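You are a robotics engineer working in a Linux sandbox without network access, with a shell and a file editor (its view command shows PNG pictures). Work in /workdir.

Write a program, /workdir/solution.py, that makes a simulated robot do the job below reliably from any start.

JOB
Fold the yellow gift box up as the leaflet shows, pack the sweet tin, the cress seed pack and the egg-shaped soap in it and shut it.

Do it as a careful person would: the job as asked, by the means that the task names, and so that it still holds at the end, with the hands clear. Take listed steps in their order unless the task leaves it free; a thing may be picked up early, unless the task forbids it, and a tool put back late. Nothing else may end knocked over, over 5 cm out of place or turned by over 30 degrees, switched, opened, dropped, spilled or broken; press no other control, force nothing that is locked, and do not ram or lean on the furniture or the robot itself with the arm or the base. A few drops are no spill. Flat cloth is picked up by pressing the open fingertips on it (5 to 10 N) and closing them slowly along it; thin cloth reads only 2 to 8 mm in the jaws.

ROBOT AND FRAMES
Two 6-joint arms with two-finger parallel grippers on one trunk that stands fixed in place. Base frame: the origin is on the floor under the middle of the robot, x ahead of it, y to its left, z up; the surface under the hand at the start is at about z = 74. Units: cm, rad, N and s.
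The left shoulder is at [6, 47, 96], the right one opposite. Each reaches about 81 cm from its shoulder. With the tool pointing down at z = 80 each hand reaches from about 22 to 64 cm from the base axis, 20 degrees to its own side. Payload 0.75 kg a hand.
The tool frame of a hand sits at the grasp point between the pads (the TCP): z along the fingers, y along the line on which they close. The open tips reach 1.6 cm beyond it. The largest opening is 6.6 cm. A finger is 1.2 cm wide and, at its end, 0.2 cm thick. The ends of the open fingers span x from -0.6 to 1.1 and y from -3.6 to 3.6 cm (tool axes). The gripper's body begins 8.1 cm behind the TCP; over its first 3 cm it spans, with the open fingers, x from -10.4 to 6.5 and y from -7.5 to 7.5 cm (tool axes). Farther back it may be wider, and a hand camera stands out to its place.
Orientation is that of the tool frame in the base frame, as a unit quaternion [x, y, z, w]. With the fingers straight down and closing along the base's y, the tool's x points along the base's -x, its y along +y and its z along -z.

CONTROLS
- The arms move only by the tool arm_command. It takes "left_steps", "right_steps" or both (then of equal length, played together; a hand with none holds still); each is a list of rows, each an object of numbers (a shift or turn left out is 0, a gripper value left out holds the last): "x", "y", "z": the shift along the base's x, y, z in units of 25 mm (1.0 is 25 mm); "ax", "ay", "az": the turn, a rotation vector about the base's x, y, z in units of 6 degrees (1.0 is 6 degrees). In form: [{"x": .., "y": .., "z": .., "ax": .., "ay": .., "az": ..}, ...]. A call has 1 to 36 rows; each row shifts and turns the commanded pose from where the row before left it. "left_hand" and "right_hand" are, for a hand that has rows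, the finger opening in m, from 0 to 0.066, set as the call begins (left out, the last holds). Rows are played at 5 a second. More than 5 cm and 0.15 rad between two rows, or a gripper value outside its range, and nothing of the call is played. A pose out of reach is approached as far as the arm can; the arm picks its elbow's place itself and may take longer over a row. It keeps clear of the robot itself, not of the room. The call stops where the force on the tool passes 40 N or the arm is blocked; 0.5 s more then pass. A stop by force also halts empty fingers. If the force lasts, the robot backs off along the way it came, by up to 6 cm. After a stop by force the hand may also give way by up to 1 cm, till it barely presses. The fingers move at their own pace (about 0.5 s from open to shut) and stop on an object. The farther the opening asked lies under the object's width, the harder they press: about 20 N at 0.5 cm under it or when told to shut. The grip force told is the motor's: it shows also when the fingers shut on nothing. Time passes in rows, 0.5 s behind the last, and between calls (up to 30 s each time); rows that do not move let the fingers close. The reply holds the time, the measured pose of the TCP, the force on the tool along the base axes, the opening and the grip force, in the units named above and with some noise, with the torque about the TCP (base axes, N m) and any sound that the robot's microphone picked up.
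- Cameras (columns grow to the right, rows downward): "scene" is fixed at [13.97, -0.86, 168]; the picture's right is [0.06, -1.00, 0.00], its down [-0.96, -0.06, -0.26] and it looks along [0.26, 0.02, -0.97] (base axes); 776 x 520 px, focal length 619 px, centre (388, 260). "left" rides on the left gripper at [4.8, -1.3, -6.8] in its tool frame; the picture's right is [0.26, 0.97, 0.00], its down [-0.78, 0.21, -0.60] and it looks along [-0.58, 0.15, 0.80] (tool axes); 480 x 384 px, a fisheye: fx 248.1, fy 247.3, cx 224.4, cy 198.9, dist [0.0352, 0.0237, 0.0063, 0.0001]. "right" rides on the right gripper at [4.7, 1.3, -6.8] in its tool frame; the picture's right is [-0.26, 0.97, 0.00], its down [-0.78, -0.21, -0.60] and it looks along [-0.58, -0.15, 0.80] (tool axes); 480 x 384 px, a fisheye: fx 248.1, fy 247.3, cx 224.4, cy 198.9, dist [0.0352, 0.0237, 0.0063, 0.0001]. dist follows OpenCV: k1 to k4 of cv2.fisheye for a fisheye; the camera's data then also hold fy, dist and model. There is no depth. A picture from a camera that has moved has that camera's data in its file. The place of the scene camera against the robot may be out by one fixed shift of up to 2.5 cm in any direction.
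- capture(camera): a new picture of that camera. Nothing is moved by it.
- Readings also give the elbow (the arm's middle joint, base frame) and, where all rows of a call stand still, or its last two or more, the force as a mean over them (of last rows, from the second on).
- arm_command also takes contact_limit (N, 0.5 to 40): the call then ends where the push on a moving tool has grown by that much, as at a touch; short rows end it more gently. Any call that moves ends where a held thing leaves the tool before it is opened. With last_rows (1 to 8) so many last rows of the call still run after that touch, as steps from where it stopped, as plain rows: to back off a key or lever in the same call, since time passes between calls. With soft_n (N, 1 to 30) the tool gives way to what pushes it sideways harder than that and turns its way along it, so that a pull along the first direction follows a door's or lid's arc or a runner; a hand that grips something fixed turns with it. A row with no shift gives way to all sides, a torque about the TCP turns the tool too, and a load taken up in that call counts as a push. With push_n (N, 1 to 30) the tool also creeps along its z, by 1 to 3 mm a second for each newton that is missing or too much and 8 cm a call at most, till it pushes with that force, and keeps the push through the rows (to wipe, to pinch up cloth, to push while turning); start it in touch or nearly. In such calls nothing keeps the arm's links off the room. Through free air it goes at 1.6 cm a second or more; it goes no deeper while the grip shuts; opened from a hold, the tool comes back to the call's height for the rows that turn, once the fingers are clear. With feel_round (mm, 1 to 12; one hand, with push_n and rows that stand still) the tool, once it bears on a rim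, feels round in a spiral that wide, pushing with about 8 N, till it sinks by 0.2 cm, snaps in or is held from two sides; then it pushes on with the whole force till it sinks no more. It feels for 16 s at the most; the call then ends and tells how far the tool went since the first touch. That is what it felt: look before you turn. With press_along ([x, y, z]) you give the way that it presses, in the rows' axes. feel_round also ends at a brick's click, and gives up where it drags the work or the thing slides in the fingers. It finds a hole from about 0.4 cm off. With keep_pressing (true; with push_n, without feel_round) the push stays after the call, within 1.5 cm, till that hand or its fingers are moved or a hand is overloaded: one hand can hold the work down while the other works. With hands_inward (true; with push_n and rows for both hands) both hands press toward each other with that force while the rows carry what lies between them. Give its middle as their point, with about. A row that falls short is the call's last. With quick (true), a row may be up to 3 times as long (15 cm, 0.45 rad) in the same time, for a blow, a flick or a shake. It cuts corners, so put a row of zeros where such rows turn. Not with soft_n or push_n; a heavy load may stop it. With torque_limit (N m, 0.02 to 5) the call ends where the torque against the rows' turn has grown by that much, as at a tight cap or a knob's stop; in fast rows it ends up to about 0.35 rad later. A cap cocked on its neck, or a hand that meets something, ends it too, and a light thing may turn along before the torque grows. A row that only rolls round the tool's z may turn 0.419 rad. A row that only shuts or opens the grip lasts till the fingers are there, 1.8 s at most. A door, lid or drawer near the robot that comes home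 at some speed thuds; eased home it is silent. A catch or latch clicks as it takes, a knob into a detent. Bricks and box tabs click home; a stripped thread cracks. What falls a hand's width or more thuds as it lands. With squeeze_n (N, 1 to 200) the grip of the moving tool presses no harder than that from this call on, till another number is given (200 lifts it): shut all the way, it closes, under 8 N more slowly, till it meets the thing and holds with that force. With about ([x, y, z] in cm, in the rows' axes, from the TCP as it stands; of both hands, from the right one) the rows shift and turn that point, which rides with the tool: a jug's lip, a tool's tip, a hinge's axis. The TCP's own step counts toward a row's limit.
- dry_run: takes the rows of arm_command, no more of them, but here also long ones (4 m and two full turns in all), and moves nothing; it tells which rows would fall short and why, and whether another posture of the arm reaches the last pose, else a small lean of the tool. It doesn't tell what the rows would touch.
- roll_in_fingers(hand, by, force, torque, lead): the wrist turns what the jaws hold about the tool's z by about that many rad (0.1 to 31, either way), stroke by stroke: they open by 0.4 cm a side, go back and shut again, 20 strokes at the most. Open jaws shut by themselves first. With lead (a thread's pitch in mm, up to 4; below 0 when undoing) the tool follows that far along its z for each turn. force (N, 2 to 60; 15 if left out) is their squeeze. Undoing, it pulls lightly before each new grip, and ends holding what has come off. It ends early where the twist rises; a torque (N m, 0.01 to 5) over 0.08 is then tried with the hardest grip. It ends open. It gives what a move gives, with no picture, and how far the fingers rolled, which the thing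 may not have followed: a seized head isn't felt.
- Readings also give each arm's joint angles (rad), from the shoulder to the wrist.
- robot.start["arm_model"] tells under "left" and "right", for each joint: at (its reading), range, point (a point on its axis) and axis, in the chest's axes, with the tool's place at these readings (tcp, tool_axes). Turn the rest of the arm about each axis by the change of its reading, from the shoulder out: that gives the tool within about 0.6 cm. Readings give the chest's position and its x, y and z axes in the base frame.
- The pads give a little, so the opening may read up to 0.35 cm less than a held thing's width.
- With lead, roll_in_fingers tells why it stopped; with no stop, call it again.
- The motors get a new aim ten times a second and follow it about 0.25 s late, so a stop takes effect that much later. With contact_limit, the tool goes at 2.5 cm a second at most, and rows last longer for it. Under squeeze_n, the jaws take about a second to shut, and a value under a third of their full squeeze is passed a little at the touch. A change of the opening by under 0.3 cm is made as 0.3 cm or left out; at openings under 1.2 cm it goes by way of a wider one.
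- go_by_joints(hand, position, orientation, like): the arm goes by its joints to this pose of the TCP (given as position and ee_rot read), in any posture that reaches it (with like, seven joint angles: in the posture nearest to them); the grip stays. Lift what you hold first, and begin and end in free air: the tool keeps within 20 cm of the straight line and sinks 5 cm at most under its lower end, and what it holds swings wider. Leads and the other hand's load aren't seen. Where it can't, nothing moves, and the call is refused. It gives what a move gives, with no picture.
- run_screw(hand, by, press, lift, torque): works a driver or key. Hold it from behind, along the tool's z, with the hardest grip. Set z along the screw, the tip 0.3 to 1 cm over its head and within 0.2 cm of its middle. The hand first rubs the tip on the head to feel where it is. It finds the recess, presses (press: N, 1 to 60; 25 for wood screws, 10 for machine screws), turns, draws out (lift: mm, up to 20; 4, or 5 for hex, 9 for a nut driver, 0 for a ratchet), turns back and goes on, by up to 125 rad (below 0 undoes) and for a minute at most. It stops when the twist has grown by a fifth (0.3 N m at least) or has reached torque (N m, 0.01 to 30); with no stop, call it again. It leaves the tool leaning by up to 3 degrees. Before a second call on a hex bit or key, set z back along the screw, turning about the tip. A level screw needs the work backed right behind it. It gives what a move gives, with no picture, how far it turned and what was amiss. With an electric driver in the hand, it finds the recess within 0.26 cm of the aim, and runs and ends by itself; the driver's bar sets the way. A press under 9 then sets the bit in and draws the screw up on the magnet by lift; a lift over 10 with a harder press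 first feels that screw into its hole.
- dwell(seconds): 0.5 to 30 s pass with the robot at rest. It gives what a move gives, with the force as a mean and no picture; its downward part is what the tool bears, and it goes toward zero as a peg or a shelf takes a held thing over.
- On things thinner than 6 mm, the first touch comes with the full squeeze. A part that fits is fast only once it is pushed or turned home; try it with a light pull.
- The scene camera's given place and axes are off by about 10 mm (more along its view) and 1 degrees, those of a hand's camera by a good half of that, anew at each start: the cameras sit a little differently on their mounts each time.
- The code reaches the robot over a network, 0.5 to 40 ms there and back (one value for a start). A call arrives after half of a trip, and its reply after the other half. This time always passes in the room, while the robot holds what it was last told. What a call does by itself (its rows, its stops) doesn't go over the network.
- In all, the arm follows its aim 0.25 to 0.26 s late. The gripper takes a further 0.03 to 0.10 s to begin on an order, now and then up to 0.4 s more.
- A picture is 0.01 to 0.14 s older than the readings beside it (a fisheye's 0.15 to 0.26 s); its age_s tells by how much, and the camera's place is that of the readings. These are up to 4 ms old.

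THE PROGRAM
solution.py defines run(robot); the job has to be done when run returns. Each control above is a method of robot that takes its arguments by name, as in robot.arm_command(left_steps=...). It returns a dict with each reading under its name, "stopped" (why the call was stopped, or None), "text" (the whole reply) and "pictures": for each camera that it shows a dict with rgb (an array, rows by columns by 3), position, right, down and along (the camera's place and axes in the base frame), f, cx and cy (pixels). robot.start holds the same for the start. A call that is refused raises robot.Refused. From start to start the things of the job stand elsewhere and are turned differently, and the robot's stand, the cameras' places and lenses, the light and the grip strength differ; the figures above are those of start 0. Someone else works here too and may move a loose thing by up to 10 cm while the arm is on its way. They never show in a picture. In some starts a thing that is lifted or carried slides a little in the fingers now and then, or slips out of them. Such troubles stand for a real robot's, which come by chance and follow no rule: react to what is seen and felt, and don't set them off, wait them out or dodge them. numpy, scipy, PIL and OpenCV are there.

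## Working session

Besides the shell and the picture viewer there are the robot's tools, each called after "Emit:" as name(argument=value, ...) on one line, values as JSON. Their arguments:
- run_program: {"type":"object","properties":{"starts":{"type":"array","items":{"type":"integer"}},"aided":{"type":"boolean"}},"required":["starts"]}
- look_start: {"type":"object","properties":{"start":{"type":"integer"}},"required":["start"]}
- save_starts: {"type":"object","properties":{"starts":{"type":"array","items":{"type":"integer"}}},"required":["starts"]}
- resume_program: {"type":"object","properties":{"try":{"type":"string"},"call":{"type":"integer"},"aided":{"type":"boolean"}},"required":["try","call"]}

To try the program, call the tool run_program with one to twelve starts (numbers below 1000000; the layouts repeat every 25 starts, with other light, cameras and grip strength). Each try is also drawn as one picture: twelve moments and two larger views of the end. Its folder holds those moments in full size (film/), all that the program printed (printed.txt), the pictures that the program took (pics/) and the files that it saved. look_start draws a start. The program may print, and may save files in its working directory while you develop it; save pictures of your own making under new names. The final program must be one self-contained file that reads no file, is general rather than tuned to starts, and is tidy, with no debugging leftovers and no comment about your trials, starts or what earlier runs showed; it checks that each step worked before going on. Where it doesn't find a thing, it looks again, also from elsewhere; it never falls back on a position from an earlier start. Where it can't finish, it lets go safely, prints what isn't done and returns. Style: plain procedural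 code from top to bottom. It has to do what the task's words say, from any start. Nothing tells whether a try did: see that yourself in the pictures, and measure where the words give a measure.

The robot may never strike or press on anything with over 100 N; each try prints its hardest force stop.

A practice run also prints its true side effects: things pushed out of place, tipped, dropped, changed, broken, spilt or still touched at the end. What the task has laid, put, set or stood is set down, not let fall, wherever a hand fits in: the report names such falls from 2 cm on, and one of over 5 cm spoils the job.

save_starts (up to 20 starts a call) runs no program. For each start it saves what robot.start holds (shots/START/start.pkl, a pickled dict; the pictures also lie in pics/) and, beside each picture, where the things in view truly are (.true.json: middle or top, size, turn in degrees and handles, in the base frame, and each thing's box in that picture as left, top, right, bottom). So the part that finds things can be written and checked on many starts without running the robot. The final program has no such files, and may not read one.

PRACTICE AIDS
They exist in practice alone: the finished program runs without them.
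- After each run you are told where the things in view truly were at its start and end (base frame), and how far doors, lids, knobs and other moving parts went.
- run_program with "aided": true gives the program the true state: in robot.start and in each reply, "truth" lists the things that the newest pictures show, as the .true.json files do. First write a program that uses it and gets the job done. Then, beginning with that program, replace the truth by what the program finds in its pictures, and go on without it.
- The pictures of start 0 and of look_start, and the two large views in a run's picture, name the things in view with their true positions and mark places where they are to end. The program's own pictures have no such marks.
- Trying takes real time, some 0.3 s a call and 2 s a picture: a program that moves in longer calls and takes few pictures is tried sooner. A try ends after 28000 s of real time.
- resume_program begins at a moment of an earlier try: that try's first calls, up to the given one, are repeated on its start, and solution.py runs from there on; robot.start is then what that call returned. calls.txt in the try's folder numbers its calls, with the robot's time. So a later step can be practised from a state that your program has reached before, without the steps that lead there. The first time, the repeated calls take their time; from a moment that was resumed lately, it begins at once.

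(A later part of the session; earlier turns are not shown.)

```bash
cd /workdir && cat final/c_fold.py
```

```text
# ---------------------------------------------------------------- poses at the box

CARD_WIDTHS = {1: (0.03, 0.24), 2: (0.24, 0.7), 3: (0.3, 1.1)}  # layers -> what the jaws read


def tip(place, tool, across=0):
    """The pose that puts the fingertips' middle, or the point this far across from it, at a place of the box frame."""
    return BOX.origin + BOX.axes @ (place - tool @ [0.3, across, 1.6]), BOX.axes @ tool


def finger(tool, opening, toward):
    """How far across the fingertip that lies toward this direction is."""
    return opening / 2 * np.sign(tool[:, 1] @ toward)


def fingertips(side):
    place, tool = measured(side)
    return (place + tool @ [0.3, 0, 1.6] - BOX.origin) @ BOX.axes


def lean(side, tilt, back=0, camera=-Y):
    """A tool that leans out to this side and back toward the robot, its camera on the given side."""
    return frame(np.array([-side * sind(tilt) * cosd(back), sind(back), -cosd(tilt) * cosd(back)]), camera)


def from_side(side, tilt):
    """Jaws closing along v, the camera underneath."""
    return lean(side, tilt, camera=side * X)


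def from_side_over(side, tilt):
    """Jaws closing along v, the camera on top."""
    return lean(side, tilt, camera=-side * X)


def stand_by(side):
    """Wait beside the box, with the hand's camera on it."""
    place = np.array([max(BOX.origin[0], 30), -side * max(25 - side * BOX.origin[1], 24), TABLE + 16.5])
    travel(side, *[(place, turn(Z, -90) @ from_side(side, 8))] * 3, grip=OPEN)


def pinch(side, layers=1):
    """Shut the jaws; tells whether they hold that much card."""
    move(side, *[ARMS[side].aim] * 3, grip=0, squeeze_n=200)
    least, most = CARD_WIDTHS[layers]
    return least < width(side) < most


def unload(side):
    if ARMS[side].load.any():
        move(side, load=0)


def let_go(side, opening, distance=7):
    unload(side)
    pose = ARMS[side].aim
    move(side, pose, pose, backed(pose, distance), grip=opening)


def take_along(side, origin, axes):
    """The pose in which this hand has brought the box to a new place."""
    change = axes @ BOX.axes.T
    place, tool = ARMS[side].aim
    goal = origin + change @ (place - BOX.origin), change @ tool
    BOX.origin, BOX.axes = origin, axes
    return goal


def slide_box(holder, x, y, yaw):
    """Slide the held box to where the other hand works best, and hold it down there."""
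    move(holder, take_along(holder, np.array([x, y, TABLE]), turn(Z, yaw)), step=1, load=0)
    move(holder, load=-6 * Z)
    stand_by(-holder)
    locate(-holder)


def rock_box(holder, angle, edge):
    """Tip the held box about the line u = holder * edge, so that its other side rises."""
    pivot, change = BOX.origin + holder * edge * BOX.axes[:, 0], turn(BOX.axes[:, 1], holder * angle)
    move(holder, take_along(holder, pivot + change @ (BOX.origin - pivot), change @ BOX.axes), step=0.6, load=0)


def panel_grip(name, folds, place, slant):
    """A pinch from the right at this place of a panel, slanted within the panel's plane."""
    origin, axes = panel_frames(folds)[name]
    along = np.array([-cosd(slant), -sind(slant), 0])
    return tip(origin + axes @ [*place, 0], axes @ frame(along, np.cross(Z, along)))


# ---------------------------------------------------------------- folding

def press_blank(side, v, tilt):
    tool = from_side(side, tilt)
    travel(side, *[tip((side * 4, v, height), tool) for height in (6, 1.2)], grip=OPEN)
    move(side, tip((side * 4, v, 0.4), tool), step=0.4)
    move(side, load=-13 * Z)


def lift_off(side):
    unload(side)
    move(side, shifted(ARMS[side].aim, 3 * Z))
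    stand_by(side)


def hold_blank():
    """Draw the blank to the middle, square to the robot, and hold it down with the left hand."""
    goal = np.array([28.5, -3, TABLE])
    for _ in range(6):
        stand_by(LEFT)
        stand_by(RIGHT)
        locate(LEFT, RIGHT)
        there = np.linalg.norm(BOX.origin - goal) < 2.5 and abs(heading(BOX.axes[:, 0]) + 88) < 7
        nearer = LEFT if BOX.origin[1] + 12 * BOX.axes[1, 1] > 0 else RIGHT
        side, v, tilt = (LEFT, 3, 38) if there else (nearer, 5.5, 22)
        press_blank(side, v, tilt)
        locate(-side)
        if np.linalg.norm(fingertips(side)[:2] - [side * 4, v]) < 2:
            if there:
                return
            pose = take_along(side, goal, turn(Z, -88))
            move(side, pose, step=0.7, load=4 * unit(pose[0] - ARMS[side].aim[0]) - 10 * Z)
        lift_off(side)
    require(False, "the blank won't slide into place")


def pry_back_ear(squeeze, bite):
    """Catch the right back ear's edge with a closing fingertip and bend it up off the table."""
    tool = lean(RIGHT, 4)
    outer = finger(tool, OPEN, X)
    above, near, pressed, eased = (tip((13.42, 7.2, height), tool, outer) for height in (3, 1, -0.5, 0.1))
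    travel(RIGHT, above, near, grip=OPEN)
    move(RIGHT, pressed, step=0.4)
    move(RIGHT, *[pressed] * 4, eased, step=0.062, grip=0, squeeze_n=squeeze)
    radius = 5.08 - bite
    move(RIGHT, *[tip((8.34 + radius * cosd(angle), 7.2, 0.1 + radius * sind(angle)), tool, outer)
                  for angle in np.linspace(0, 40, 7)])
    move(RIGHT, ARMS[RIGHT].aim, tip((15, 7.2, 4.5), tool, outer), tip((15, 7.2, 7), tool, outer), grip=OPEN)


def back_ear_grip(wall):
    ear = np.interp(wall, [0, 40, 75, 93], [52, 50, 18, -5])
    return panel_grip("right back ear", {"back": wall, "right back ear": ear}, (10, 7.2), 35)


def grip_back_ear():
    for squeeze, bite in ((2, 0.6), (2, 1.0), (3, 0.6), (1.2, 0.8)) * 4:
        pry_back_ear(squeeze, bite)
        BOX.folds["right back ear"] = 10
        stand_by(RIGHT)
        locate(RIGHT)
        tool = BOX.axes.T @ back_ear_grip(0)[1]
        way_in = [tip((u, 7.2, w), tool, finger(tool, 3, -Z)) for u, w in ((14, 5), (14, 1.2), (13.8, 0.5), (10.7, 0.5))]
        travel(RIGHT, *way_in[:2], grip=3, squeeze_n=200)
        move(RIGHT, *way_in[2:], step=0.5)
        move(RIGHT, back_ear_grip(0), grip=0)
        if pinch(RIGHT):
            return
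        let_go(RIGHT, 3, 6)
    require(False, "the back ear won't lift off the table")


def raise_back_wall():
    """The right hand turns the wall up by its ear; the left takes it over and holds the box by it."""
    def wall_grip():
        return tip((-6.6, 5.11, 3.3), from_side(LEFT, 62))

    hold_blank()
    grip_back_ear()
    unload(LEFT)
    travel(LEFT, tip((-4, 3, 3), from_side(LEFT, 38)), tip((-11, 3, 7), from_side(LEFT, 38)),
           backed(wall_grip(), 10), grip=5)
    move(RIGHT, *map(back_ear_grip, np.linspace(0, 93, 16)), step=1)
    BOX.folds.update({"back": 92, "lid": 0, "right back ear": -5})
    locate()
    move(LEFT, backed(wall_grip(), 8), wall_grip(), step=1.5)
    require(pinch(LEFT), "the left hand missed the back wall")
    let_go(RIGHT, 3)
    BOX.folds.update({"back": 90, "right back ear": 3})
    stand_by(RIGHT)
    locate(RIGHT)


def lift_front_wall():
    """Tip the box to get round the right front ear, and turn the wall up by it."""
    def ear_grip(wall, ear=None):
        ear = np.interp(wall, [0, 40, 70, 95], [38, 30, 5, -8]) if ear is None else ear
        return panel_grip("right front ear", {"front": wall, "right front ear": ear}, (10, -7.6), -23)

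    for rock in (10, 12, 14):
        slide_box(LEFT, 39, 1, -78)
        rock_box(LEFT, rock, 15)
        travel(RIGHT, shifted(ear_grip(0), BOX.axes @ [7, 0, 4]), shifted(ear_grip(0), BOX.axes @ [4, 0, -0.3]), grip=OPEN)
        move(RIGHT, ear_grip(0), step=1)
        caught = pinch(RIGHT)
        if caught:
            move(RIGHT, *map(ear_grip, np.linspace(0, 100, 17)), step=1)
            move(RIGHT, ear_grip(100, 0), ear_grip(90, 0), ear_grip(80, 0))
            BOX.folds["front"] = 50
        let_go(RIGHT, 5, 6)
        rock_box(LEFT, -rock, 15)
        move(LEFT, load=-6 * Z)
        stand_by(RIGHT)
        locate(RIGHT)
        if caught:
            return
    require(False, "the front ear can't be gripped")


def crease_front_wall():
    """Push the wall far over, so that it springs back to upright."""
    def pushing(angle):
        v, w = (-5.1 * cosd(angle), 5.1 * sind(angle) - 0.9) if angle < 90 else (-4.2 * cosd(angle), 4.2 * sind(angle))
        lead = np.interp(angle, [40, 90, 125, 150], [-0.6, 0.6, 0.9, 0])
        return tip((2.3, v - 5.11 + lead, w + 0.15), lean(RIGHT, 12, 14, camera=X))

    travel(RIGHT, shifted(pushing(35), 5 * Z), pushing(30), grip=0)
    move(RIGHT, *map(pushing, np.linspace(30, 147, 24)), step=1.5)
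    move(RIGHT, *[pushing(152)] * 30, load=-26 * Z)
    require(1.2 < fingertips(RIGHT)[2] < 3, "the front wall didn't fold over")
    unload(RIGHT)
    move(RIGHT, *map(pushing, np.linspace(140, 50, 8)), shifted(pushing(50), 4 * Z))
    BOX.folds.update({"front": 88, "left front ear": -15, "right front ear": -15})
    stand_by(RIGHT)


def crease_flap(side, hinge, outward, inward, tool, start, radius, squeeze_at=0.0, opening=0):
    """Sweep a flap round its hinge with one finger, then squeeze it against the panel it hangs on."""
    pushing = finger(tool, 6, inward)

    def sweeping(angle):
        return tip(hinge + (radius * cosd(angle) + 0.3 * sind(angle)) * outward
                   + (radius * sind(angle) - 0.3 * cosd(angle)) * inward, tool, pushing)

    travel(side, backed(sweeping(start), 6), sweeping(start), grip=6)
    move(side, *map(sweeping, np.linspace(start, 125, 16)), step=1)
    move(side, tip(hinge - 1.9 * outward + 0.11 * inward + squeeze_at, tool), step=0.6)
    move(side, *[ARMS[side].aim] * 3, grip=opening)
    caught = width(side) > CARD_WIDTHS[2][0]
    let_go(side, OPEN)
    return caught


def fold_ear(side, wall):
    name = f"{NAME[side]} {wall} ear"
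    for _ in range(3):
        if wall == "back":
            caught = crease_flap(side, (side * 8.34, 5.11, 3.2), side * X, -Y, from_side(side, 64), -8, 3.6)
        else:
            caught = crease_flap(side, (side * 8.34, -5.11, 1.4), side * X, Y, from_side(side, 50), -35, 4.0, 0.4 * Z)
        if caught:
            BOX.folds[name] = 93
        stand_by(side)
        locate(side)
        if caught:
            return
    require(False, f"the {name} won't fold in")


def raise_side_wall(side):
    """Tip the box, slip the fingers under the flat side and swing it upright."""
    rock, edge = (7, 15) if side == RIGHT else (9, 8.7)
    tool = lean(side, 49)

    def under(angle, opening):
        place = (side * (7.71 + 10.65 * cosd(angle)), -0.3, 10.65 * sind(angle) - 2.05)
        return tip(place, tool, finger(tool, opening, Z))

    way_in = [tip((side * u, -0.3, w), tool) for u, w in ((23, 7), (21, 1.3), (17.9, 1.3))]
    rock_box(-side, rock, edge)
    travel(side, *way_in[:2], grip=0)
    move(side, way_in[2], step=1)
    rock_box(-side, -rock, edge)
    move(-side, load=-15 * Z)
    move(side, *[under(angle, 0) for angle in (19, 26, 33)])
    move(side, *[under(angle, 5) for angle in (47, 47, 54, 61)], grip=5)
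    move(side, *[on_lining(side, angle, 20, lean(side, tilt), 5)
                 for angle, tilt in ((60, 45), (70, 37), (80, 28), (90, 20))], step=1.5)


def on_lining(side, wall, bend, tool, opening, lead=0):
    """The inner fingertip on the lining, with the rim's two creases bent by this much in all."""
    own = NAME[side] + " "
    rim = min(0.7 * bend, 90)
    origin, axes = panel_frames({own + "wall": wall, own + "rim": rim, own + "lining": bend - rim})[own + "lining"]
    place = origin + axes @ [side * np.interp(bend, [20, 100, 180], [17.15, 18.05, 17.85]), -0.3, -0.1]
    return tip(place - side * lead * X, tool, finger(tool, opening, Z - side * X))


def roll_side_wall(side):
    """Roll the lining down over the ears, and rock it until its tab clicks into the floor."""
    def rock(*tilts):
        for tilt in tilts:
            move(side, *[tip((side * 8.2, -0.3, 1.7), lean(side, tilt, 31))] * 2, grip=0)

    clicks = LINK.clicks
    move(side, *[on_lining(side, 90, bend, lean(side, np.interp(bend, [20, 50], [20, 12]), min(31, 0.8 * (bend - 20))), 5, 0.5)
                 for bend in np.linspace(20, 100, 13)], step=1.5)
    for bend, tilt in ((115, 8), (132, 4), (148, 0), (162, 0)):
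        opening = 3.7 * sind(bend) + 0.6
        move(side, on_lining(side, 90, bend, lean(side, tilt, 31), opening), grip=opening, step=1)
    for _ in range(3):
        rock(0, 7, 14, 7, 0, -4, -8, -11, -14)
        if LINK.clicks == clicks:
            rock(-17, -20, -14)
        if LINK.clicks > clicks:
            break
    require(LINK.clicks > clicks, f"the {NAME[side]} wall's tab didn't click home")
    move(side, grip=3)
    for part in ("wall", "rim", "lining", "front ear", "back ear"):
        BOX.folds[f"{NAME[side]} {part}"] = 90
        BOX.locked.add(f"{NAME[side]} {part}")


def leave_side_wall(side):
    move(side, tip((side * 8.4, -3, 7), lean(side, 0, 31)))
    stand_by(side)


def hold_right_wall():
    for _ in range(3):
        locate(RIGHT)
        grip = tip((8.3, -2.7, 3.4), lean(RIGHT, 0, 35))
        travel(RIGHT, shifted(backed(grip, 7), 7 * BOX.axes[:, 0]), backed(grip, 6), grip, grip=3.5)
        if pinch(RIGHT, 3):
            return
        let_go(RIGHT, 3.5)
        stand_by(RIGHT)
    require(False, "the right wall can't be gripped")


def fold_tray():
    raise_back_wall()
    lift_front_wall()
    crease_front_wall()
    fold_right_side()
    fold_left_side()


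def fold_right_side():
    locate(RIGHT)
    fold_ear(RIGHT, "back")
    fold_ear(RIGHT, "front")
    slide_box(LEFT, 38, 0, -85)
    raise_side_wall(RIGHT)
    roll_side_wall(RIGHT)
    leave_side_wall(RIGHT)


def fold_left_side():
    hold_right_wall()
    let_go(LEFT, 5, 10)
    stand_by(LEFT)
    locate(LEFT)
    slide_box(RIGHT, 38, 1, -92)
    fold_ear(LEFT, "back")
    slide_box(RIGHT, 39, -1, -102)
    fold_ear(LEFT, "front")
    slide_box(RIGHT, 38, -3, -95)
    raise_side_wall(LEFT)
    roll_side_wall(LEFT)
    let_go(RIGHT, 3)
    stand_by(RIGHT)
    leave_side_wall(LEFT)
    BOX.folds.update(front=89, back=90)
    BOX.locked.update(("front", "back"))
```

```bash
cd /workdir && cat final/d_pack.py final/z_run.py final/dev.py final/x2.py mk2.py dv.py; ls runs | tail; ls runs/047_start17 runs/047_start2
```

```text
# ---------------------------------------------------------------- the three things

def thing_grip(place, yaw, slope):
    """Level jaws round a thing on the table, closing along the heading yaw, the tool sloping across that."""
    tool = turn(Z, yaw - 90) @ turn(Y, -slope) @ DOWN
    return np.array([*place[:2], TABLE + 0.6]) - tool @ [0.3, 0, 1.4], tool


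def plan_carry(side, name, goal, goal_yaws, slopes, most_askew):
    """The easiest row of poses from a grip on the thing to the goal, or None."""
    x, y, facing = PLACES[name]
    across, along = THINGS[name]
    others = [place[:2] for other, place in PLACES.items() if other != name]
    options = []
    for skew, slope in itertools.product(range(0, 360, 10), slopes):
        yaw, askew = facing + skew, abs((skew + 90) % 180 - 90) * (along > across)
        over_corners = name == "cress seed pack" and 20 < askew < 80
        if askew <= most_askew and not over_corners and feasible(side, thing_grip((x, y), yaw, slope)):
            fingers = [[x, y] + way * 3.8 * turn(Z, yaw)[:2, 0] for way in (1, -1)]
            crowded = sum(max(0, 4.5 - np.linalg.norm(place - other)) for place in fingers for other in others)
            options += [(2 * askew + 100 * crowded + 0.1 * abs(swing) + 15 * slopes.index(slope), yaw, swing, slope)
                        for goal_yaw in goal_yaws for swing in (goal_yaw - yaw) % 360 - np.array([0, 360])]
    for _, yaw, swing, slope in sorted(options):
        poses = [thing_grip(step[:2], step[2], slope) for step in np.linspace([x, y, yaw], [*goal[:2], yaw + swing], 13)]
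        if all(feasible(side, pose) for pose in poses[::-1]):
            return poses
    return None


def pick_up(side, name, plan):
    """Grip the thing, after a last look from close by. Returns the poses to carry it along, or None."""
    for _ in range(3):
        poses, expected = plan(), PLACES[name]
        if not poses:
            return None
        hover = backed(poses[0], 7)
        travel(side, raised(ARMS[side].aim, 9), raised(hover, 11), hover, hover, hover, grip=OPEN, squeeze_n=200)
        if not spot_thing(look(side), name):
            return None
        if np.linalg.norm(PLACES[name][:2] - expected[:2]) < 1.5:
            break
    poses = plan()
    if not poses:
        return None
    travel(side, backed(poses[0], 6))
    move(side, shifted(poses[0], 2.5 * Z), poses[0], step=1.2)
    if measured(side)[0][2] < poses[0][0][2] + 0.6:
        move(side, *[poses[0]] * 6, grip=0, squeeze_n=15)
        if THINGS[name][0] - 0.6 < width(side) < THINGS[name][1] + 0.4:
            ARMS[side].carrying = True
            return poses
    move(side, poses[0], poses[0], shifted(poses[0], 6 * Z), grip=OPEN)
    return None


def carry(side, *goals, **options):
    """Move with a thing in the jaws; tells whether it is still there."""
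    if ARMS[side].carrying:
        move(side, *goals, **options)
    ARMS[side].carrying &= width(side) > 2.5
    return ARMS[side].carrying


def shift_plan(side, name, goal):
    return plan_carry(side, name, goal, range(0, 360, 15), (30, 40, 15, -30, 48), 90)


def hand_over_place(name):
    """A place within both hands' reach that is neither on the box's floor nor near another thing."""
    places = [np.array([x, y, TABLE]) for x in range(33, 54) for y in range(-10, 11)]
    free = [place for place in places if (abs((place - BOX.origin) @ BOX.axes) > [12, 8.5, 1]).any()
            and all(np.linalg.norm(place[:2] - PLACES[other][:2]) > 9 for other in PLACES if other != name)]
    return min(free, key=lambda place: max(np.linalg.norm(place - shoulder(side)) for side in (LEFT, RIGHT)))


def set_aside(name):
    """Put a thing out of the way on the right, where the right hand can fetch it for packing."""
    spots = [np.array([x, y]) for y in (-46, -56) for x in (36, 45, 54)]
    for _ in range(8):
        find_thing(name)
        free = [spot for spot in spots
                if all(np.linalg.norm(spot - PLACES[other][:2]) > 7.5 for other in PLACES if other != name)]
        if min(np.linalg.norm(spot - PLACES[name][:2]) for spot in free) < 3:
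            return
        side, goal = (RIGHT, free[0]) if shift_plan(RIGHT, name, free[0]) else (LEFT, hand_over_place(name))
        poses = pick_up(side, name, lambda: shift_plan(side, name, goal))
        if poses and carry(side, *[shifted(pose, 2.8 * Z) for pose in poses], step=2.5):
            if carry(side, poses[-1], step=1):
                ARMS[side].carrying = False
                move(side, poses[-1], poses[-1], shifted(poses[-1], 5 * Z), grip=OPEN)
        rest(side)
    require(False, f"the {name} can't be set aside")


def in_box(name):
    u, v, _ = ([*PLACES[name][:2], TABLE] - BOX.origin) @ BOX.axes
    return abs(u) < 7 and abs(v) < 4


def pack(name, u, v, back, tilt):
    """Set a thing down on the box's floor at (u, v), the hand leaning clear of the lid and the side wall."""
    def plan():
        return plan_carry(RIGHT, name, tip((26, 5, 0), level)[0], [heading(BOX.axes[:, 0]) - 25], (-back,), 10)

    level = lean(RIGHT, 0, back, camera=Y)
    tool = turn(Y, -tilt) @ level
    for _ in range(6):
        find_thing(name)
        locate(LEFT)
        if in_box(name):
            return
        if not plan():
            set_aside(name)
        poses = pick_up(RIGHT, name, plan)
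        if poses and carry(RIGHT, *[shifted(pose, 2.8 * Z) for pose in poses], step=2.5):
            locate(LEFT)
            down = tip((u, v, 0.72 + abs(sind(tilt)) * THINGS[name][0] / 2), tool)
            if (carry(RIGHT, tip((16, v - 3, 7.0), level), raised(backed(down, 5), 9), step=2.5)
                    and carry(RIGHT, backed(down, 2), down, step=1)):
                ARMS[RIGHT].carrying = False
                move(RIGHT, down, down, backed(down, 8), grip=width(RIGHT) + 0.7, step=1, squeeze_n=200)
        move(RIGHT, raised(ARMS[RIGHT].aim, 9), tip((20, -1, 9), level))
        stand_by(RIGHT)
    require(False, f"the {name} can't be packed")


# ---------------------------------------------------------------- the lid

def fold_wing(side, height, radius):
    name, tool = NAME[side] + " wing", from_side_over(side, 65)
    for _ in range(3):
        caught = crease_flap(side, (side * 7.79, 5.11, height), side * X, -Y, tool, -15, radius)
        if caught:
            BOX.folds[name] = 92
        stand_by(side)
        if caught:
            return
        locate(side)
    require(False, f"the lid's {name} won't fold in")


def fold_lid_flaps():
    """The tuck flap is creased short of square, so that it springs against the front wall and keeps the lid shut."""
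    for _ in range(3):
        locate(LEFT, RIGHT)
        grip = tip((-6.3, 5.11, 11.3), from_side_over(LEFT, 65))
        travel(LEFT, backed(grip, 12), grip, grip=5, step=2)
        if pinch(LEFT):
            break
        let_go(LEFT, 5, 12)
        stand_by(LEFT)
    require(width(LEFT) < 1, "the lid can't be gripped")
    locate(RIGHT)
    tool = from_side(RIGHT, 20)
    travel(RIGHT, tip((20, 5, 24), tool))
    crease_flap(RIGHT, (1, 5.11, 15.25), Z, -Y, tool, -15, 3.6, opening=1.3)
    BOX.folds["tuck"] = 77
    travel(RIGHT, tip((20, 5, 21), tool))
    stand_by(RIGHT)
    locate(RIGHT)
    fold_wing(RIGHT, 11.5, 3.4)
    hold_right_wall()
    let_go(LEFT, 5, 8)
    fold_wing(LEFT, 9.8, 3.2)


def shut_lid():
    """Hold lid and tuck flap as a V in the left jaws, turn them down into the box and press the lid home."""
    tool = from_side(LEFT, 14)

    def on_lid(angle, opening, back):
        leaning = turn(X, back) @ tool
        place = (-0.5, 5.11 - 7.77 * sind(angle) + 0.12 * cosd(angle), 5.28 + 7.77 * cosd(angle) + 0.12 * sind(angle))
        return tip(place, leaning, finger(leaning, opening, Y))

    def span(tuck):
        return 4.4 * cosd(tuck / 2) + 0.15

    def vee(angle, tuck):
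        return on_lid(angle, span(tuck), max(-12, tuck / 2 - 90 + angle))

    def sweeping(angle):
        place = (-0.5, 5.11 - 3.6 * sind(angle) + 0.3 * cosd(angle), 15.25 + 3.6 * cosd(angle) + 0.3 * sind(angle))
        return tip(place, tool, finger(tool, 6, -Y))

    slide_box(RIGHT, 38, 7, -95)
    travel(LEFT, tip((-16, 3, 22), from_side(LEFT, 20)), backed(sweeping(60), 4), sweeping(60), grip=6)
    move(LEFT, *map(sweeping, np.linspace(60, 125, 6)), step=1)
    move(LEFT, vee(0, 138), step=0.6)
    move(LEFT, grip=span(138))
    let_go(RIGHT, 3, 6)
    move(RIGHT, tip((20, -7, 10), lean(RIGHT, 0, 35)))
    stand_by(RIGHT)
    move(LEFT, *[vee(angle, 138) for angle in np.linspace(10, 72, 7)], step=1)
    for tuck in (122, 108, 95):
        move(LEFT, vee(72, tuck), grip=span(tuck), step=1)
    move(LEFT, on_lid(74, 4, 10), grip=4)
    move(LEFT, on_lid(82, 4, 0), on_lid(90, 4, 0), step=0.6)
    move(LEFT, *[on_lid(90, 4, 0)] * 4, load=-8 * Z)
    lift_off(LEFT)
    BOX.folds.update(lid=90, tuck=90)


def begin(robot):
    LINK.robot, LINK.reply, LINK.clicks = robot, robot.start, 0
    BOX.origin, BOX.axes, BOX.folds, BOX.locked = np.array([35, 0, TABLE]), np.eye(3), {}, set()
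    PLACES.clear()
    for camera in NAME:
        ERRORS[camera] = np.zeros(12)
    for side in (LEFT, RIGHT):
        ARMS[side] = SimpleNamespace(carrying=False)
        resync(side)
        ARMS[side].command = reading(side)[0] + 0.9 * Z, DOWN


def prepare():
    rest(LEFT)
    rest(RIGHT)
    calibrate()


def clear_table():
    for name in THINGS:
        find_thing(name)
    for name in sorted(THINGS, key=lambda name: PLACES[name][1]):
        set_aside(name)


def pack_all():
    pack("sweet tin", 4.1, 2.1, 26, 15)
    pack("cress seed pack", -4.7, 1.8, 26, -15)
    pack("soap", -0.1, -0.7, 13, 0)



# ======== DEV HARNESS
import pickle, traceback, time
np.set_printoptions(precision=2,suppress=True,linewidth=200)
DEV=SimpleNamespace(n=0,log=[],truth={},A={},marks={},out=[])
RESUME=None
def slim(r): return {k:v for k,v in r.items() if k not in('pictures','truth')}
def say(*a): DEV.out.append(' '.join(str(x) for x in (DEV.n,*a)))
class Spy:
    def __init__(s,robot): s.r=robot; s.start=robot.start; s.Refused=robot.Refused
    def __getattr__(s,name):
        def call(**k):
            DEV.n+=1; r=getattr(s.r,name)(**k)
            e=dict(n=DEV.n,call=name,reply=slim({**LINK.reply,**r}),state=pickle.dumps((BOX,ARMS,ERRORS)))
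            if name=='capture':
                p=dict(r['pictures'][k['camera']]); p['rgb']=cv2.imencode('.png',p['rgb'])[1]; e.update(cam=k['camera'],pic=p)
                DEV.truth.update({t['name']:t for t in r.get('truth',[])}); e['truth']=dict(DEV.truth)
            else:
                extra=[l for l in r['text'].split('\n') if l and not l.startswith(('stops so','time','left_','right_','left joints','right joints','chest'))]
                if extra: say('  >>',extra)
            DEV.log.append(e); return r
        return call
def mark(name):
    DEV.marks[name]=(DEV.n,pickle.dumps((DEV.n,vars(BOX),ARMS,ERRORS,slim(LINK.reply),LINK.clicks,globals().get('PLACES')))); say('== mark',name,'t',LINK.reply['time'])
def run(robot):
    begin(Spy(robot))
    if RESUME:
        DEV.n,b,a,e,LINK.reply,LINK.clicks,pl=pickle.loads(RESUME); vars(BOX).update(b); ARMS.update(a); ERRORS.update(e)
        if pl: PLACES.update(pl)
    try: main()
    except Exception as e: say(traceback.format_exc()); print('FAILED',DEV.n,repr(e)[:150])
    finally:
        pickle.dump(DEV.log,open('log.pkl','wb')); pickle.dump(DEV.marks,open('marks.pkl','wb')); open('out.txt','w').write('\n'.join(DEV.out)+'\n')
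SHORT={'front wall':'F','back wall':'B','lid':'lid','tuck flap':'tuck'}
def angles(): return {SHORT.get(n[16:]) or ''.join(w[0] for w in n[16:].split()):t['now'] for n,t in sorted(DEV.truth.items()) if 'now' in t}
def changed():
    A=angles(); s=' '.join(f'{k}={v:.0f}' for k,v in A.items() if abs(v-DEV.A.get(k,0))>2); DEV.A.update({k:v for k,v in A.items() if abs(v-DEV.A.get(k,0))>2}); return s
def caller(): return '<'.join(f.name for f in traceback.extract_stack()[-3:-5:-1] if f.name not in('main','<genexpr>'))
_loc,_pinch,_spot,_fb=locate,pinch,spot_thing,fit_box
def fit_box(*a): r=_fb(*a); DEV.fits.append(int(r[0])); return r
def locate(*h):
    DEV.fits=[]; o,y=BOX.origin,heading(BOX.axes[:,0]); r=_loc(*h); b=DEV.truth.get('yellow gift box'); y2=heading(BOX.axes[:,0])
    say(caller(),DEV.fits,'at',BOX.origin[:2].round(1),round(y2),'moved',np.r_[(BOX.origin-o)[:2],y2-y].round(1),*(('ERR',np.r_[BOX.origin[:2]-b['centre'][:2],y2-b['yaw']].round(1),'tilt',b['tilt'],changed()) if b else ())); return r
def pinch(side,layers=1): r=_pinch(side,layers); say('pinch',caller(),width(side)); return r
def spot_thing(v,name):
    r=_spot(v,name); t=DEV.truth.get('egg-shaped soap' if name=='soap' else name)
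    if r: say('spot',name[:5],NAME[v.camera],PLACES[name].round(1),*(('ERR',(PLACES[name][:2]-t['centre'][:2]).round(1)) if t else ()))
    elif 'pick_up' in caller(): say('no spot',name)
    return r
_lg=let_go
def let_go(side,*a):
    if 'crease_flap' in caller(): say('squeezed',width(side))
    _lg(side,*a)
STAGES=['prepare','clear_table','raise_back_wall','lift_front_wall','crease_front_wall','fold_right_side','fold_left_side','pack_all','fold_lid_flaps','shut_lid']
def main():
    try:
        for s in STAGES[STAGES.index(DEV.skip)+1 if RESUME else 0:]: globals()[s](); mark(s)
        wait(10)
    finally:
        for c in NAME: look(c)
        say('END',changed(),'widths',width(LEFT),width(RIGHT))
import sys,pickle,glob
# mk2.py x1[,x2] [run mark]   |  mk2.py final
src=''.join(open(f).read() for f in sorted(glob.glob('final/[a-e]_*.py'))+['final/z_run.py'])
if sys.argv[1]!='final':
    src+=open('final/dev.py').read()
    if len(sys.argv)>2:
        d=glob.glob(f'runs/{int(sys.argv[2]):03d}_*')[0]; n,st=pickle.load(open(d+'/marks.pkl','rb'))[sys.argv[3]]
        src+=f"RESUME={st!r}\nDEV.skip={sys.argv[3]!r}\n"; print(d,'call',n)
    for f in sys.argv[1].split(','): src+=open(f'final/{f}.py').read()
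open('solution.py','w').write(src.rstrip()+'\n'); compile(src,'s','exec')
import pickle,glob,sys
from solution import *
def load(d):
    L=pickle.load(open(d+'/log.pkl','rb')); M=pickle.load(open(d+'/marks.pkl','rb')); return L,M
def setmark(M,name):
    n,b,a,e,LINK.reply,LINK.clicks,pl=pickle.loads(M[name][1]); vars(BOX).update(b); ARMS.update(a); ERRORS.update(e)
def setstate(e):
    b,a,er=pickle.loads(e['state']); vars(BOX).update(vars(b)); ARMS.update(a); ERRORS.update(er); LINK.reply=e['reply']
def viewof(e):
    LINK.reply=e['reply']; p=dict(e['pic']); p['rgb']=cv2.imdecode(p['rgb'],1); v=make_view({'left':-1,'scene':0,'right':1}[e['cam']],p); v.e=e; return v
def draw(v,edges=None,match=None,k=1):
    im=cv2.resize(v.lens['rgb'],None,fx=k,fy=k,interpolation=cv2.INTER_CUBIC)
    edges=card_edges(BOX.origin,BOX.axes,BOX.folds) if edges is None else edges
    for P,c in ((project(v,camera_pose(v),edges[:,0]),(0,0,255)),(match.pixels if match else [],(255,0,0))):
        for p in P:
            x,y=np.round((p+.5)*k-.5).astype(int)
            if 0<=x<im.shape[1] and 0<=y<im.shape[0]: im[y,x]=c
    return im
def sheet(ims,cols,f='pics/a.png'):
    h=max(i.shape[0] for i in ims); w=max(i.shape[1] for i in ims); ims=[np.pad(i,((0,h-i.shape[0]),(0,w-i.shape[1]),(0,0))) for i in ims]; ims+=[ims[0]*0]*(-len(ims)%cols)
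    cv2.imwrite(f,np.vstack([np.hstack(ims[i:i+cols]) for i in range(0,len(ims),cols)])[...,::-1])
def truepose(T):
    P=lambda n:np.array(T['yellow gift box '+n]['pivot']); b=T['yellow gift box']
    return f"z{b['centre'][2]-74:.1f} tilt{b['tilt']} F{P('front wall')[2]-74:.1f} B{P('back wall')[2]-74:.1f} L{P('left outer wall')[2]-74:.1f} R{P('right outer wall')[2]-74:.1f}"
042_start17
043_start17
044_start17
045_start17
046_start1
046_start14
046_start17
046_start23
047_start17
047_start2
runs/047_start17:
calls.txt
film
film.png
log.pkl
marks.pkl
out.txt
pics
printed.txt
solution.py

runs/047_start2:
calls.txt
film
film.png
log.pkl
marks.pkl
out.txt
pics
printed.txt
solution.py
```

```bash
cd /workdir && cat runs/047_start17/out.txt | cut -c1-220 | head -230; cat runs/047_start17/printed.txt | cut -c1-300 | tail -30
```

```text
50 == mark prepare t 133.1
51 spot sweet scene [39.6 26.6 -0. ] ERR [ 0.2 -0.1]
52 spot cress scene [31.3 20.8 83.8] ERR [-0.  -0.1]
53 spot soap scene [ 64.1 -22.8  42.4] ERR [-0.6 -0.5]
54 spot soap scene [ 64.1 -22.8  42.4] ERR [-0.6 -0.5]
56 spot soap right [ 64.5 -22.9  43.2] ERR [-0.2 -0.6]
64 spot soap scene [ 35.5 -45.5  12.4] ERR [-0.9 -0.2]
65 spot cress scene [31.3 20.8 83.8] ERR [-0.  -0.1]
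67 spot cress left [31.4 20.9 83.5] ERR [0.1 0. ]
75 spot cress scene [45.5 -0.5 -8.7] ERR [-0.1 -0.4]
77 spot cress right [45.3 -0.2 -8.2] ERR [-0.3 -0.1]
85 spot cress scene [ 44.3 -46.3 -15.6] ERR [-1.  -0.2]
86 spot sweet scene [39.6 26.6 -0. ] ERR [ 0.2 -0.1]
88 spot sweet left [39.6 26.4 17.1] ERR [ 0.2 -0.3]
96 spot sweet scene [45.4  0.  90. ] ERR [ 0.  -0.4]
98 spot sweet right [45.4  0.7 24.2] ERR [0.  0.3]
106 spot sweet scene [ 53.7 -47.  135. ] ERR [-0.7 -0.5]
106 == mark clear_table t 257.5
111 hold_blank<raise_back_wall [774, 773] at [34.4 -0.8] -91 moved [-1.6 -0.1 -5.9] ERR [-0.3 -0.2 -0.5] tilt 0 
116 hold_blank<raise_back_wall [504, 504] at [34.4 -0.7] -92 moved [-0.   0.1 -0. ] ERR [-0.3 -0.2 -0.5] tilt 0 
125 hold_blank<raise_back_wall [647, 645] at [29.1 -2.4] -92 moved [ 0.6  0.6 -3.8] ERR [-0.4 -0.1 -0.8] tilt 0 
130 hold_blank<raise_back_wall [382, 382] at [29.2 -2.5] -92 moved [ 0.  -0.1  0.1] ERR [-0.3 -0.2 -0.7] tilt 0 
138 grip_back_ear<raise_back_wall [370, 370] at [29.2 -2.5] -92 moved [0.  0.  0.1] ERR [-0.4 -0.2 -0.5] tilt 0 
142 pinch grip_back_ear<raise_back_wall 0.0
151 grip_back_ear<raise_back_wall [389, 388] at [29.5 -2.3] -89 moved [0.3 0.2 2.6] ERR [-0.3 -0.1 -1. ] tilt 0 
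155 pinch grip_back_ear<raise_back_wall 0.0
164 grip_back_ear<raise_back_wall [408, 407] at [29.7 -2.2] -86 moved [0.3 0.1 2.7] ERR [-0.4 -0.1 -0.3] tilt 0 
168 pinch grip_back_ear<raise_back_wall 0.0
177 grip_back_ear<raise_back_wall [417, 417] at [29.9 -2.2] -84 moved [0.2 0.  2.2] ERR [-0.4 -0.2 -1.1] tilt 0 
181 pinch grip_back_ear<raise_back_wall 0.0
190 grip_back_ear<raise_back_wall [401, 402] at [30.  -2.1] -82 moved [0.1 0.1 1.7] ERR [-0.4 -0.1 -0.4] tilt 0 
194 pinch grip_back_ear<raise_back_wall 0.0
203 grip_back_ear<raise_back_wall [414, 414] at [30.1 -2.1] -80 moved [0.1 0.  2.1] ERR [-0.4 -0.2 -0.3] tilt 0 
207 pinch grip_back_ear<raise_back_wall 0.0
216 grip_back_ear<raise_back_wall [411, 411] at [30.2 -2. ] -79 moved [0.1 0.1 1.6] ERR [-0.4 -0.2 -0.7] tilt 0 
220 pinch grip_back_ear<raise_back_wall 0.0
229 grip_back_ear<raise_back_wall [423, 423] at [30.4 -2. ] -77 moved [0.1 0.  1.3] ERR [-0.3 -0.2 -0.4] tilt 0 
233 pinch grip_back_ear<raise_back_wall 0.0
242 grip_back_ear<raise_back_wall [426, 425] at [30.4 -2. ] -76 moved [0.  0.  1.3] ERR [-0.3 -0.2 -0.1] tilt 0 
246 pinch grip_back_ear<raise_back_wall 0.0
247   >> ['right hand out of reach, approached as far as the arm can: row 4 (row 4: joint 2 at its end (1 is at the shoulder); short by 1.0 cm and 0.0 rad)']
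256 grip_back_ear<raise_back_wall [425, 425] at [30.5 -1.9] -75 moved [0.1 0.  0.9] ERR [-0.3 -0.2 -0.2] tilt 0 
260 pinch grip_back_ear<raise_back_wall 0.0
261   >> ['right hand out of reach, approached as far as the arm can: row 4 (row 4: joint 2 at its end (1 is at the shoulder); short by 2.9 cm and 0.0 rad)']
262   >> ['right hand out of reach, approached as far as the arm can: row 1 (row 1: joint 2 at its end (1 is at the shoulder); short by 1.4 cm and 0.0 rad)']
270 grip_back_ear<raise_back_wall [418, 418] at [30.6 -1.9] -74 moved [0.1 0.  1.4] ERR [-0.3 -0.2 -0.8] tilt 0 rbe=32
273   >> ['right hand out of reach, approached as far as the arm can: row 1 (row 1: joint 2 at its end (1 is at the shoulder); short by 0.4 cm and 0.0 rad)']
275 pinch grip_back_ear<raise_back_wall 0.08
279 raise_back_wall [127, 128] at [30.7 -1. ] -73 moved [0.1 0.9 0.8] ERR [-0.1 -0.3 -1. ] tilt 7 B=86 rbe=-4
281 pinch raise_back_wall 0.11
285 raise_back_wall [175, 166] at [30.6 -1. ] -73 moved [-0.1 -0.   0.1] ERR [-0.2 -0.2 -0.9] tilt 7 B=83 F=4 rbe=8
285 == mark raise_back_wall t 647.1
290 slide_box<lift_front_wall [396, 396] at [38.8  1.4] -78 moved [-0.2  0.4  0.1] ERR [-0.2 -0.3 -0.9] tilt 3 B=87
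294 pinch lift_front_wall 0.08
302 lift_front_wall [274, 273] at [39.3  1.3] -78 moved [ 0.6 -0.2 -0.1] ERR [-0.3 -0.2 -1. ] tilt 8 B=83 F=52
302 == mark lift_front_wall t 680.0
308 == mark crease_front_wall t 702.0
310 fold_right_side [307, 311] at [39.6  1.3] -77 moved [0.3 0.1 0.7] ERR [-0.2 -0.3 -0.3] tilt 8 F=96 lfe=-39
314 squeezed 0.38
318 fold_ear<fold_right_side [293, 292] at [39.6  1.2] -77 moved [-0.  -0.2 -0.1] ERR [-0.2 -0.3 -0.4] tilt 8 rbe=94
322 squeezed 0.08
326 fold_ear<fold_right_side [331, 332] at [39.5  1.2] -78 moved [-0.1  0.  -0.2] ERR [-0.2 -0.2 -0.6] tilt 9 
330 squeezed 0.38
334 fold_ear<fold_right_side [357, 357] at [39.4  1.1] -78 moved [-0.1 -0.1 -0.1] ERR [-0.2 -0.3 -0.7] tilt 9 F=92
339 slide_box<fold_right_side [373, 375] at [37.5  0.2] -85 moved [-0.5  0.2 -0.3] ERR [-0.2 -0.2 -0.3] tilt 5 
361   >> ['heard: click']
362   >> ["right hand out of reach, approached as far as the arm can: row 1 (row 1: the arm can't take that pose from this posture; short by 0.0 cm and 0.052 rad)"]
365 == mark fold_right_side t 787.7
367 hold_right_wall<fold_left_side [435, 435] at [37.4  0.4] -85 moved [-0.   0.2  0.2] ERR [-0.3 -0.4 -1.1] tilt 0 B=90 F=88 lfe=-36 rbe=89
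369 pinch hold_right_wall<fold_left_side 0.55
374 fold_left_side [441, 441] at [37.5  0.7] -85 moved [ 0.   0.4 -0.4] ERR [-0.2 -0.2 -0.4] tilt 0 rfe=89 riw=94 row=90 rwt=87
379 slide_box<fold_left_side [429, 429] at [38.  1.] -92 moved [-0.  -0.   0.2] ERR [-0.2 -0.1 -0.8] tilt 0 
383 squeezed 0.38
387 fold_ear<fold_left_side [459, 460] at [38.   1.1] -92 moved [ 0.1  0.1 -0.3] ERR [-0.3 -0.1 -1.2] tilt 0 
392 slide_box<fold_left_side [446, 446] at [38.8 -0.9] -102 moved [-0.2  0.1  0.5] ERR [-0.2 -0.2 -0.5] tilt 0 lbe=90
396 squeezed 0.08
400 fold_ear<fold_left_side [481, 479] at [38.8 -0.9] -102 moved [ 0.   0.  -0.4] ERR [-0.3 -0.2 -0.9] tilt 0 
404 squeezed 0.32
408 fold_ear<fold_left_side [521, 523] at [39.1 -1.1] -102 moved [ 0.3 -0.2  0. ] ERR [-0.3 -0.1 -0.9] tilt 0 lfe=91
413 slide_box<fold_left_side [508, 508] at [37.4 -2.7] -94 moved [-0.6  0.3  1. ] ERR [-0.3 -0.1 -1. ] tilt 0 
434   >> ['heard: click']
441 == mark fold_left_side t 895.9
448 spot sweet right [ 54.4 -46.9  -0. ] ERR [-0.  -0.4]
451 pack<pack_all [340, 340] at [36.5 -2.9] -92 moved [-0.9 -0.2  1.6] ERR [-0.4 -0.2 -1.5] tilt 0 liw=86 low=90 lwt=93
453 spot sweet right [ 58.2 -47.4  90. ] ERR [-2.2 -0.5]
455 spot sweet right [ 60.5 -47.6  -0. ] ERR [-0.5 -0.6]
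457 spot sweet right [ 60.3 -47.5  90. ] ERR [-0.7 -0.5]
463 pack<pack_all [343, 343] at [36.5 -2.9] -92 moved [-0.  -0.   0.1] ERR [-0.4 -0.2 -1.4] tilt 0 
469 spot sweet scene [38.3 -7.4 90. ] ERR [-0.2 -0.4]
471 pack<pack_all [331, 331] at [36.5 -2.9] -92 moved [-0. -0. -0.] ERR [-0.4 -0.2 -1.4] tilt 0 
478 spot cress right [ 44.8 -46.5 -14.6] ERR [-0.5 -0.4]
481 pack<pack_all [315, 315] at [36.5 -2.9] -92 moved [-0.  0. -0.] ERR [-0.4 -0.2 -1.4] tilt 0 
483 spot cress right [ 44.6 -46.4 -15.7] ERR [-0.7 -0.3]
489 pack<pack_all [324, 327] at [36.5 -2.9] -92 moved [ 0. -0.  0.] ERR [-0.4 -0.2 -1.4] tilt 0 
495 spot cress scene [38.4  1.5 85.9] ERR [-0.1 -0.3]
497 pack<pack_all [331, 332] at [36.5 -2.8] -93 moved [-0.   0.1 -0.3] ERR [-0.3 -0.3 -0.6] tilt 0 
498 spot soap scene [ 35.5 -45.5  12.4] ERR [-0.9 -0.2]
500 pack<pack_all [322, 322] at [36.5 -2.8] -93 moved [-0.  0. -0.] ERR [-0.3 -0.3 -0.7] tilt 0 
502 spot soap right [ 35.7 -45.7  15.3] ERR [-0.7 -0.4]
508 pack<pack_all [320, 323] at [36.5 -2.8] -93 moved [-0.  0. -0.] ERR [-0.3 -0.3 -0.7] tilt 0 
514 spot soap scene [35.7 -2.7 71.2] ERR [-0.2 -0.4]
516 pack<pack_all [357, 358] at [36.6 -1.9] -94 moved [ 0.1  0.9 -1.8] ERR [-0.3 -0.3 -0.5] tilt 0 
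516 == mark pack_all t 1008.5
519 fold_lid_flaps [573, 573] at [36.7 -1.9] -94 moved [ 0.1 -0.1  0.2] ERR [-0.2 -0.3 -0.3] tilt 0 
521 pinch fold_lid_flaps 0.08
523 fold_lid_flaps [432, 434] at [36.9 -2.1] -94 moved [ 0.2 -0.2 -0.1] ERR [-0.3 -0.3 -0.4] tilt 0 
528 squeezed 1.34
533 fold_lid_flaps [478, 481] at [37.4 -2.2] -93 moved [ 0.5 -0.1  1.1] ERR [-0.3 -0.3 -1.3] tilt 0 tuck=77
537 squeezed 0.38
541 hold_right_wall<fold_lid_flaps [502, 501] at [37.3 -2.2] -94 moved [-0.1 -0.  -0.4] ERR [-0.3 -0.3 -0.7] tilt 0 rlw=91
543 pinch hold_right_wall<fold_lid_flaps 0.55
548 squeezed 0.38
550 == mark fold_lid_flaps t 1078.4
555 slide_box<shut_lid [569, 569] at [38.1  7.1] -95 moved [ 0.1  0.1 -0. ] ERR [-0.1 -0.1 -1. ] tilt 0 
573 == mark shut_lid t 1114.0
577 END llw=90 lid=91 tuck=89 widths 6.59 6.59
```

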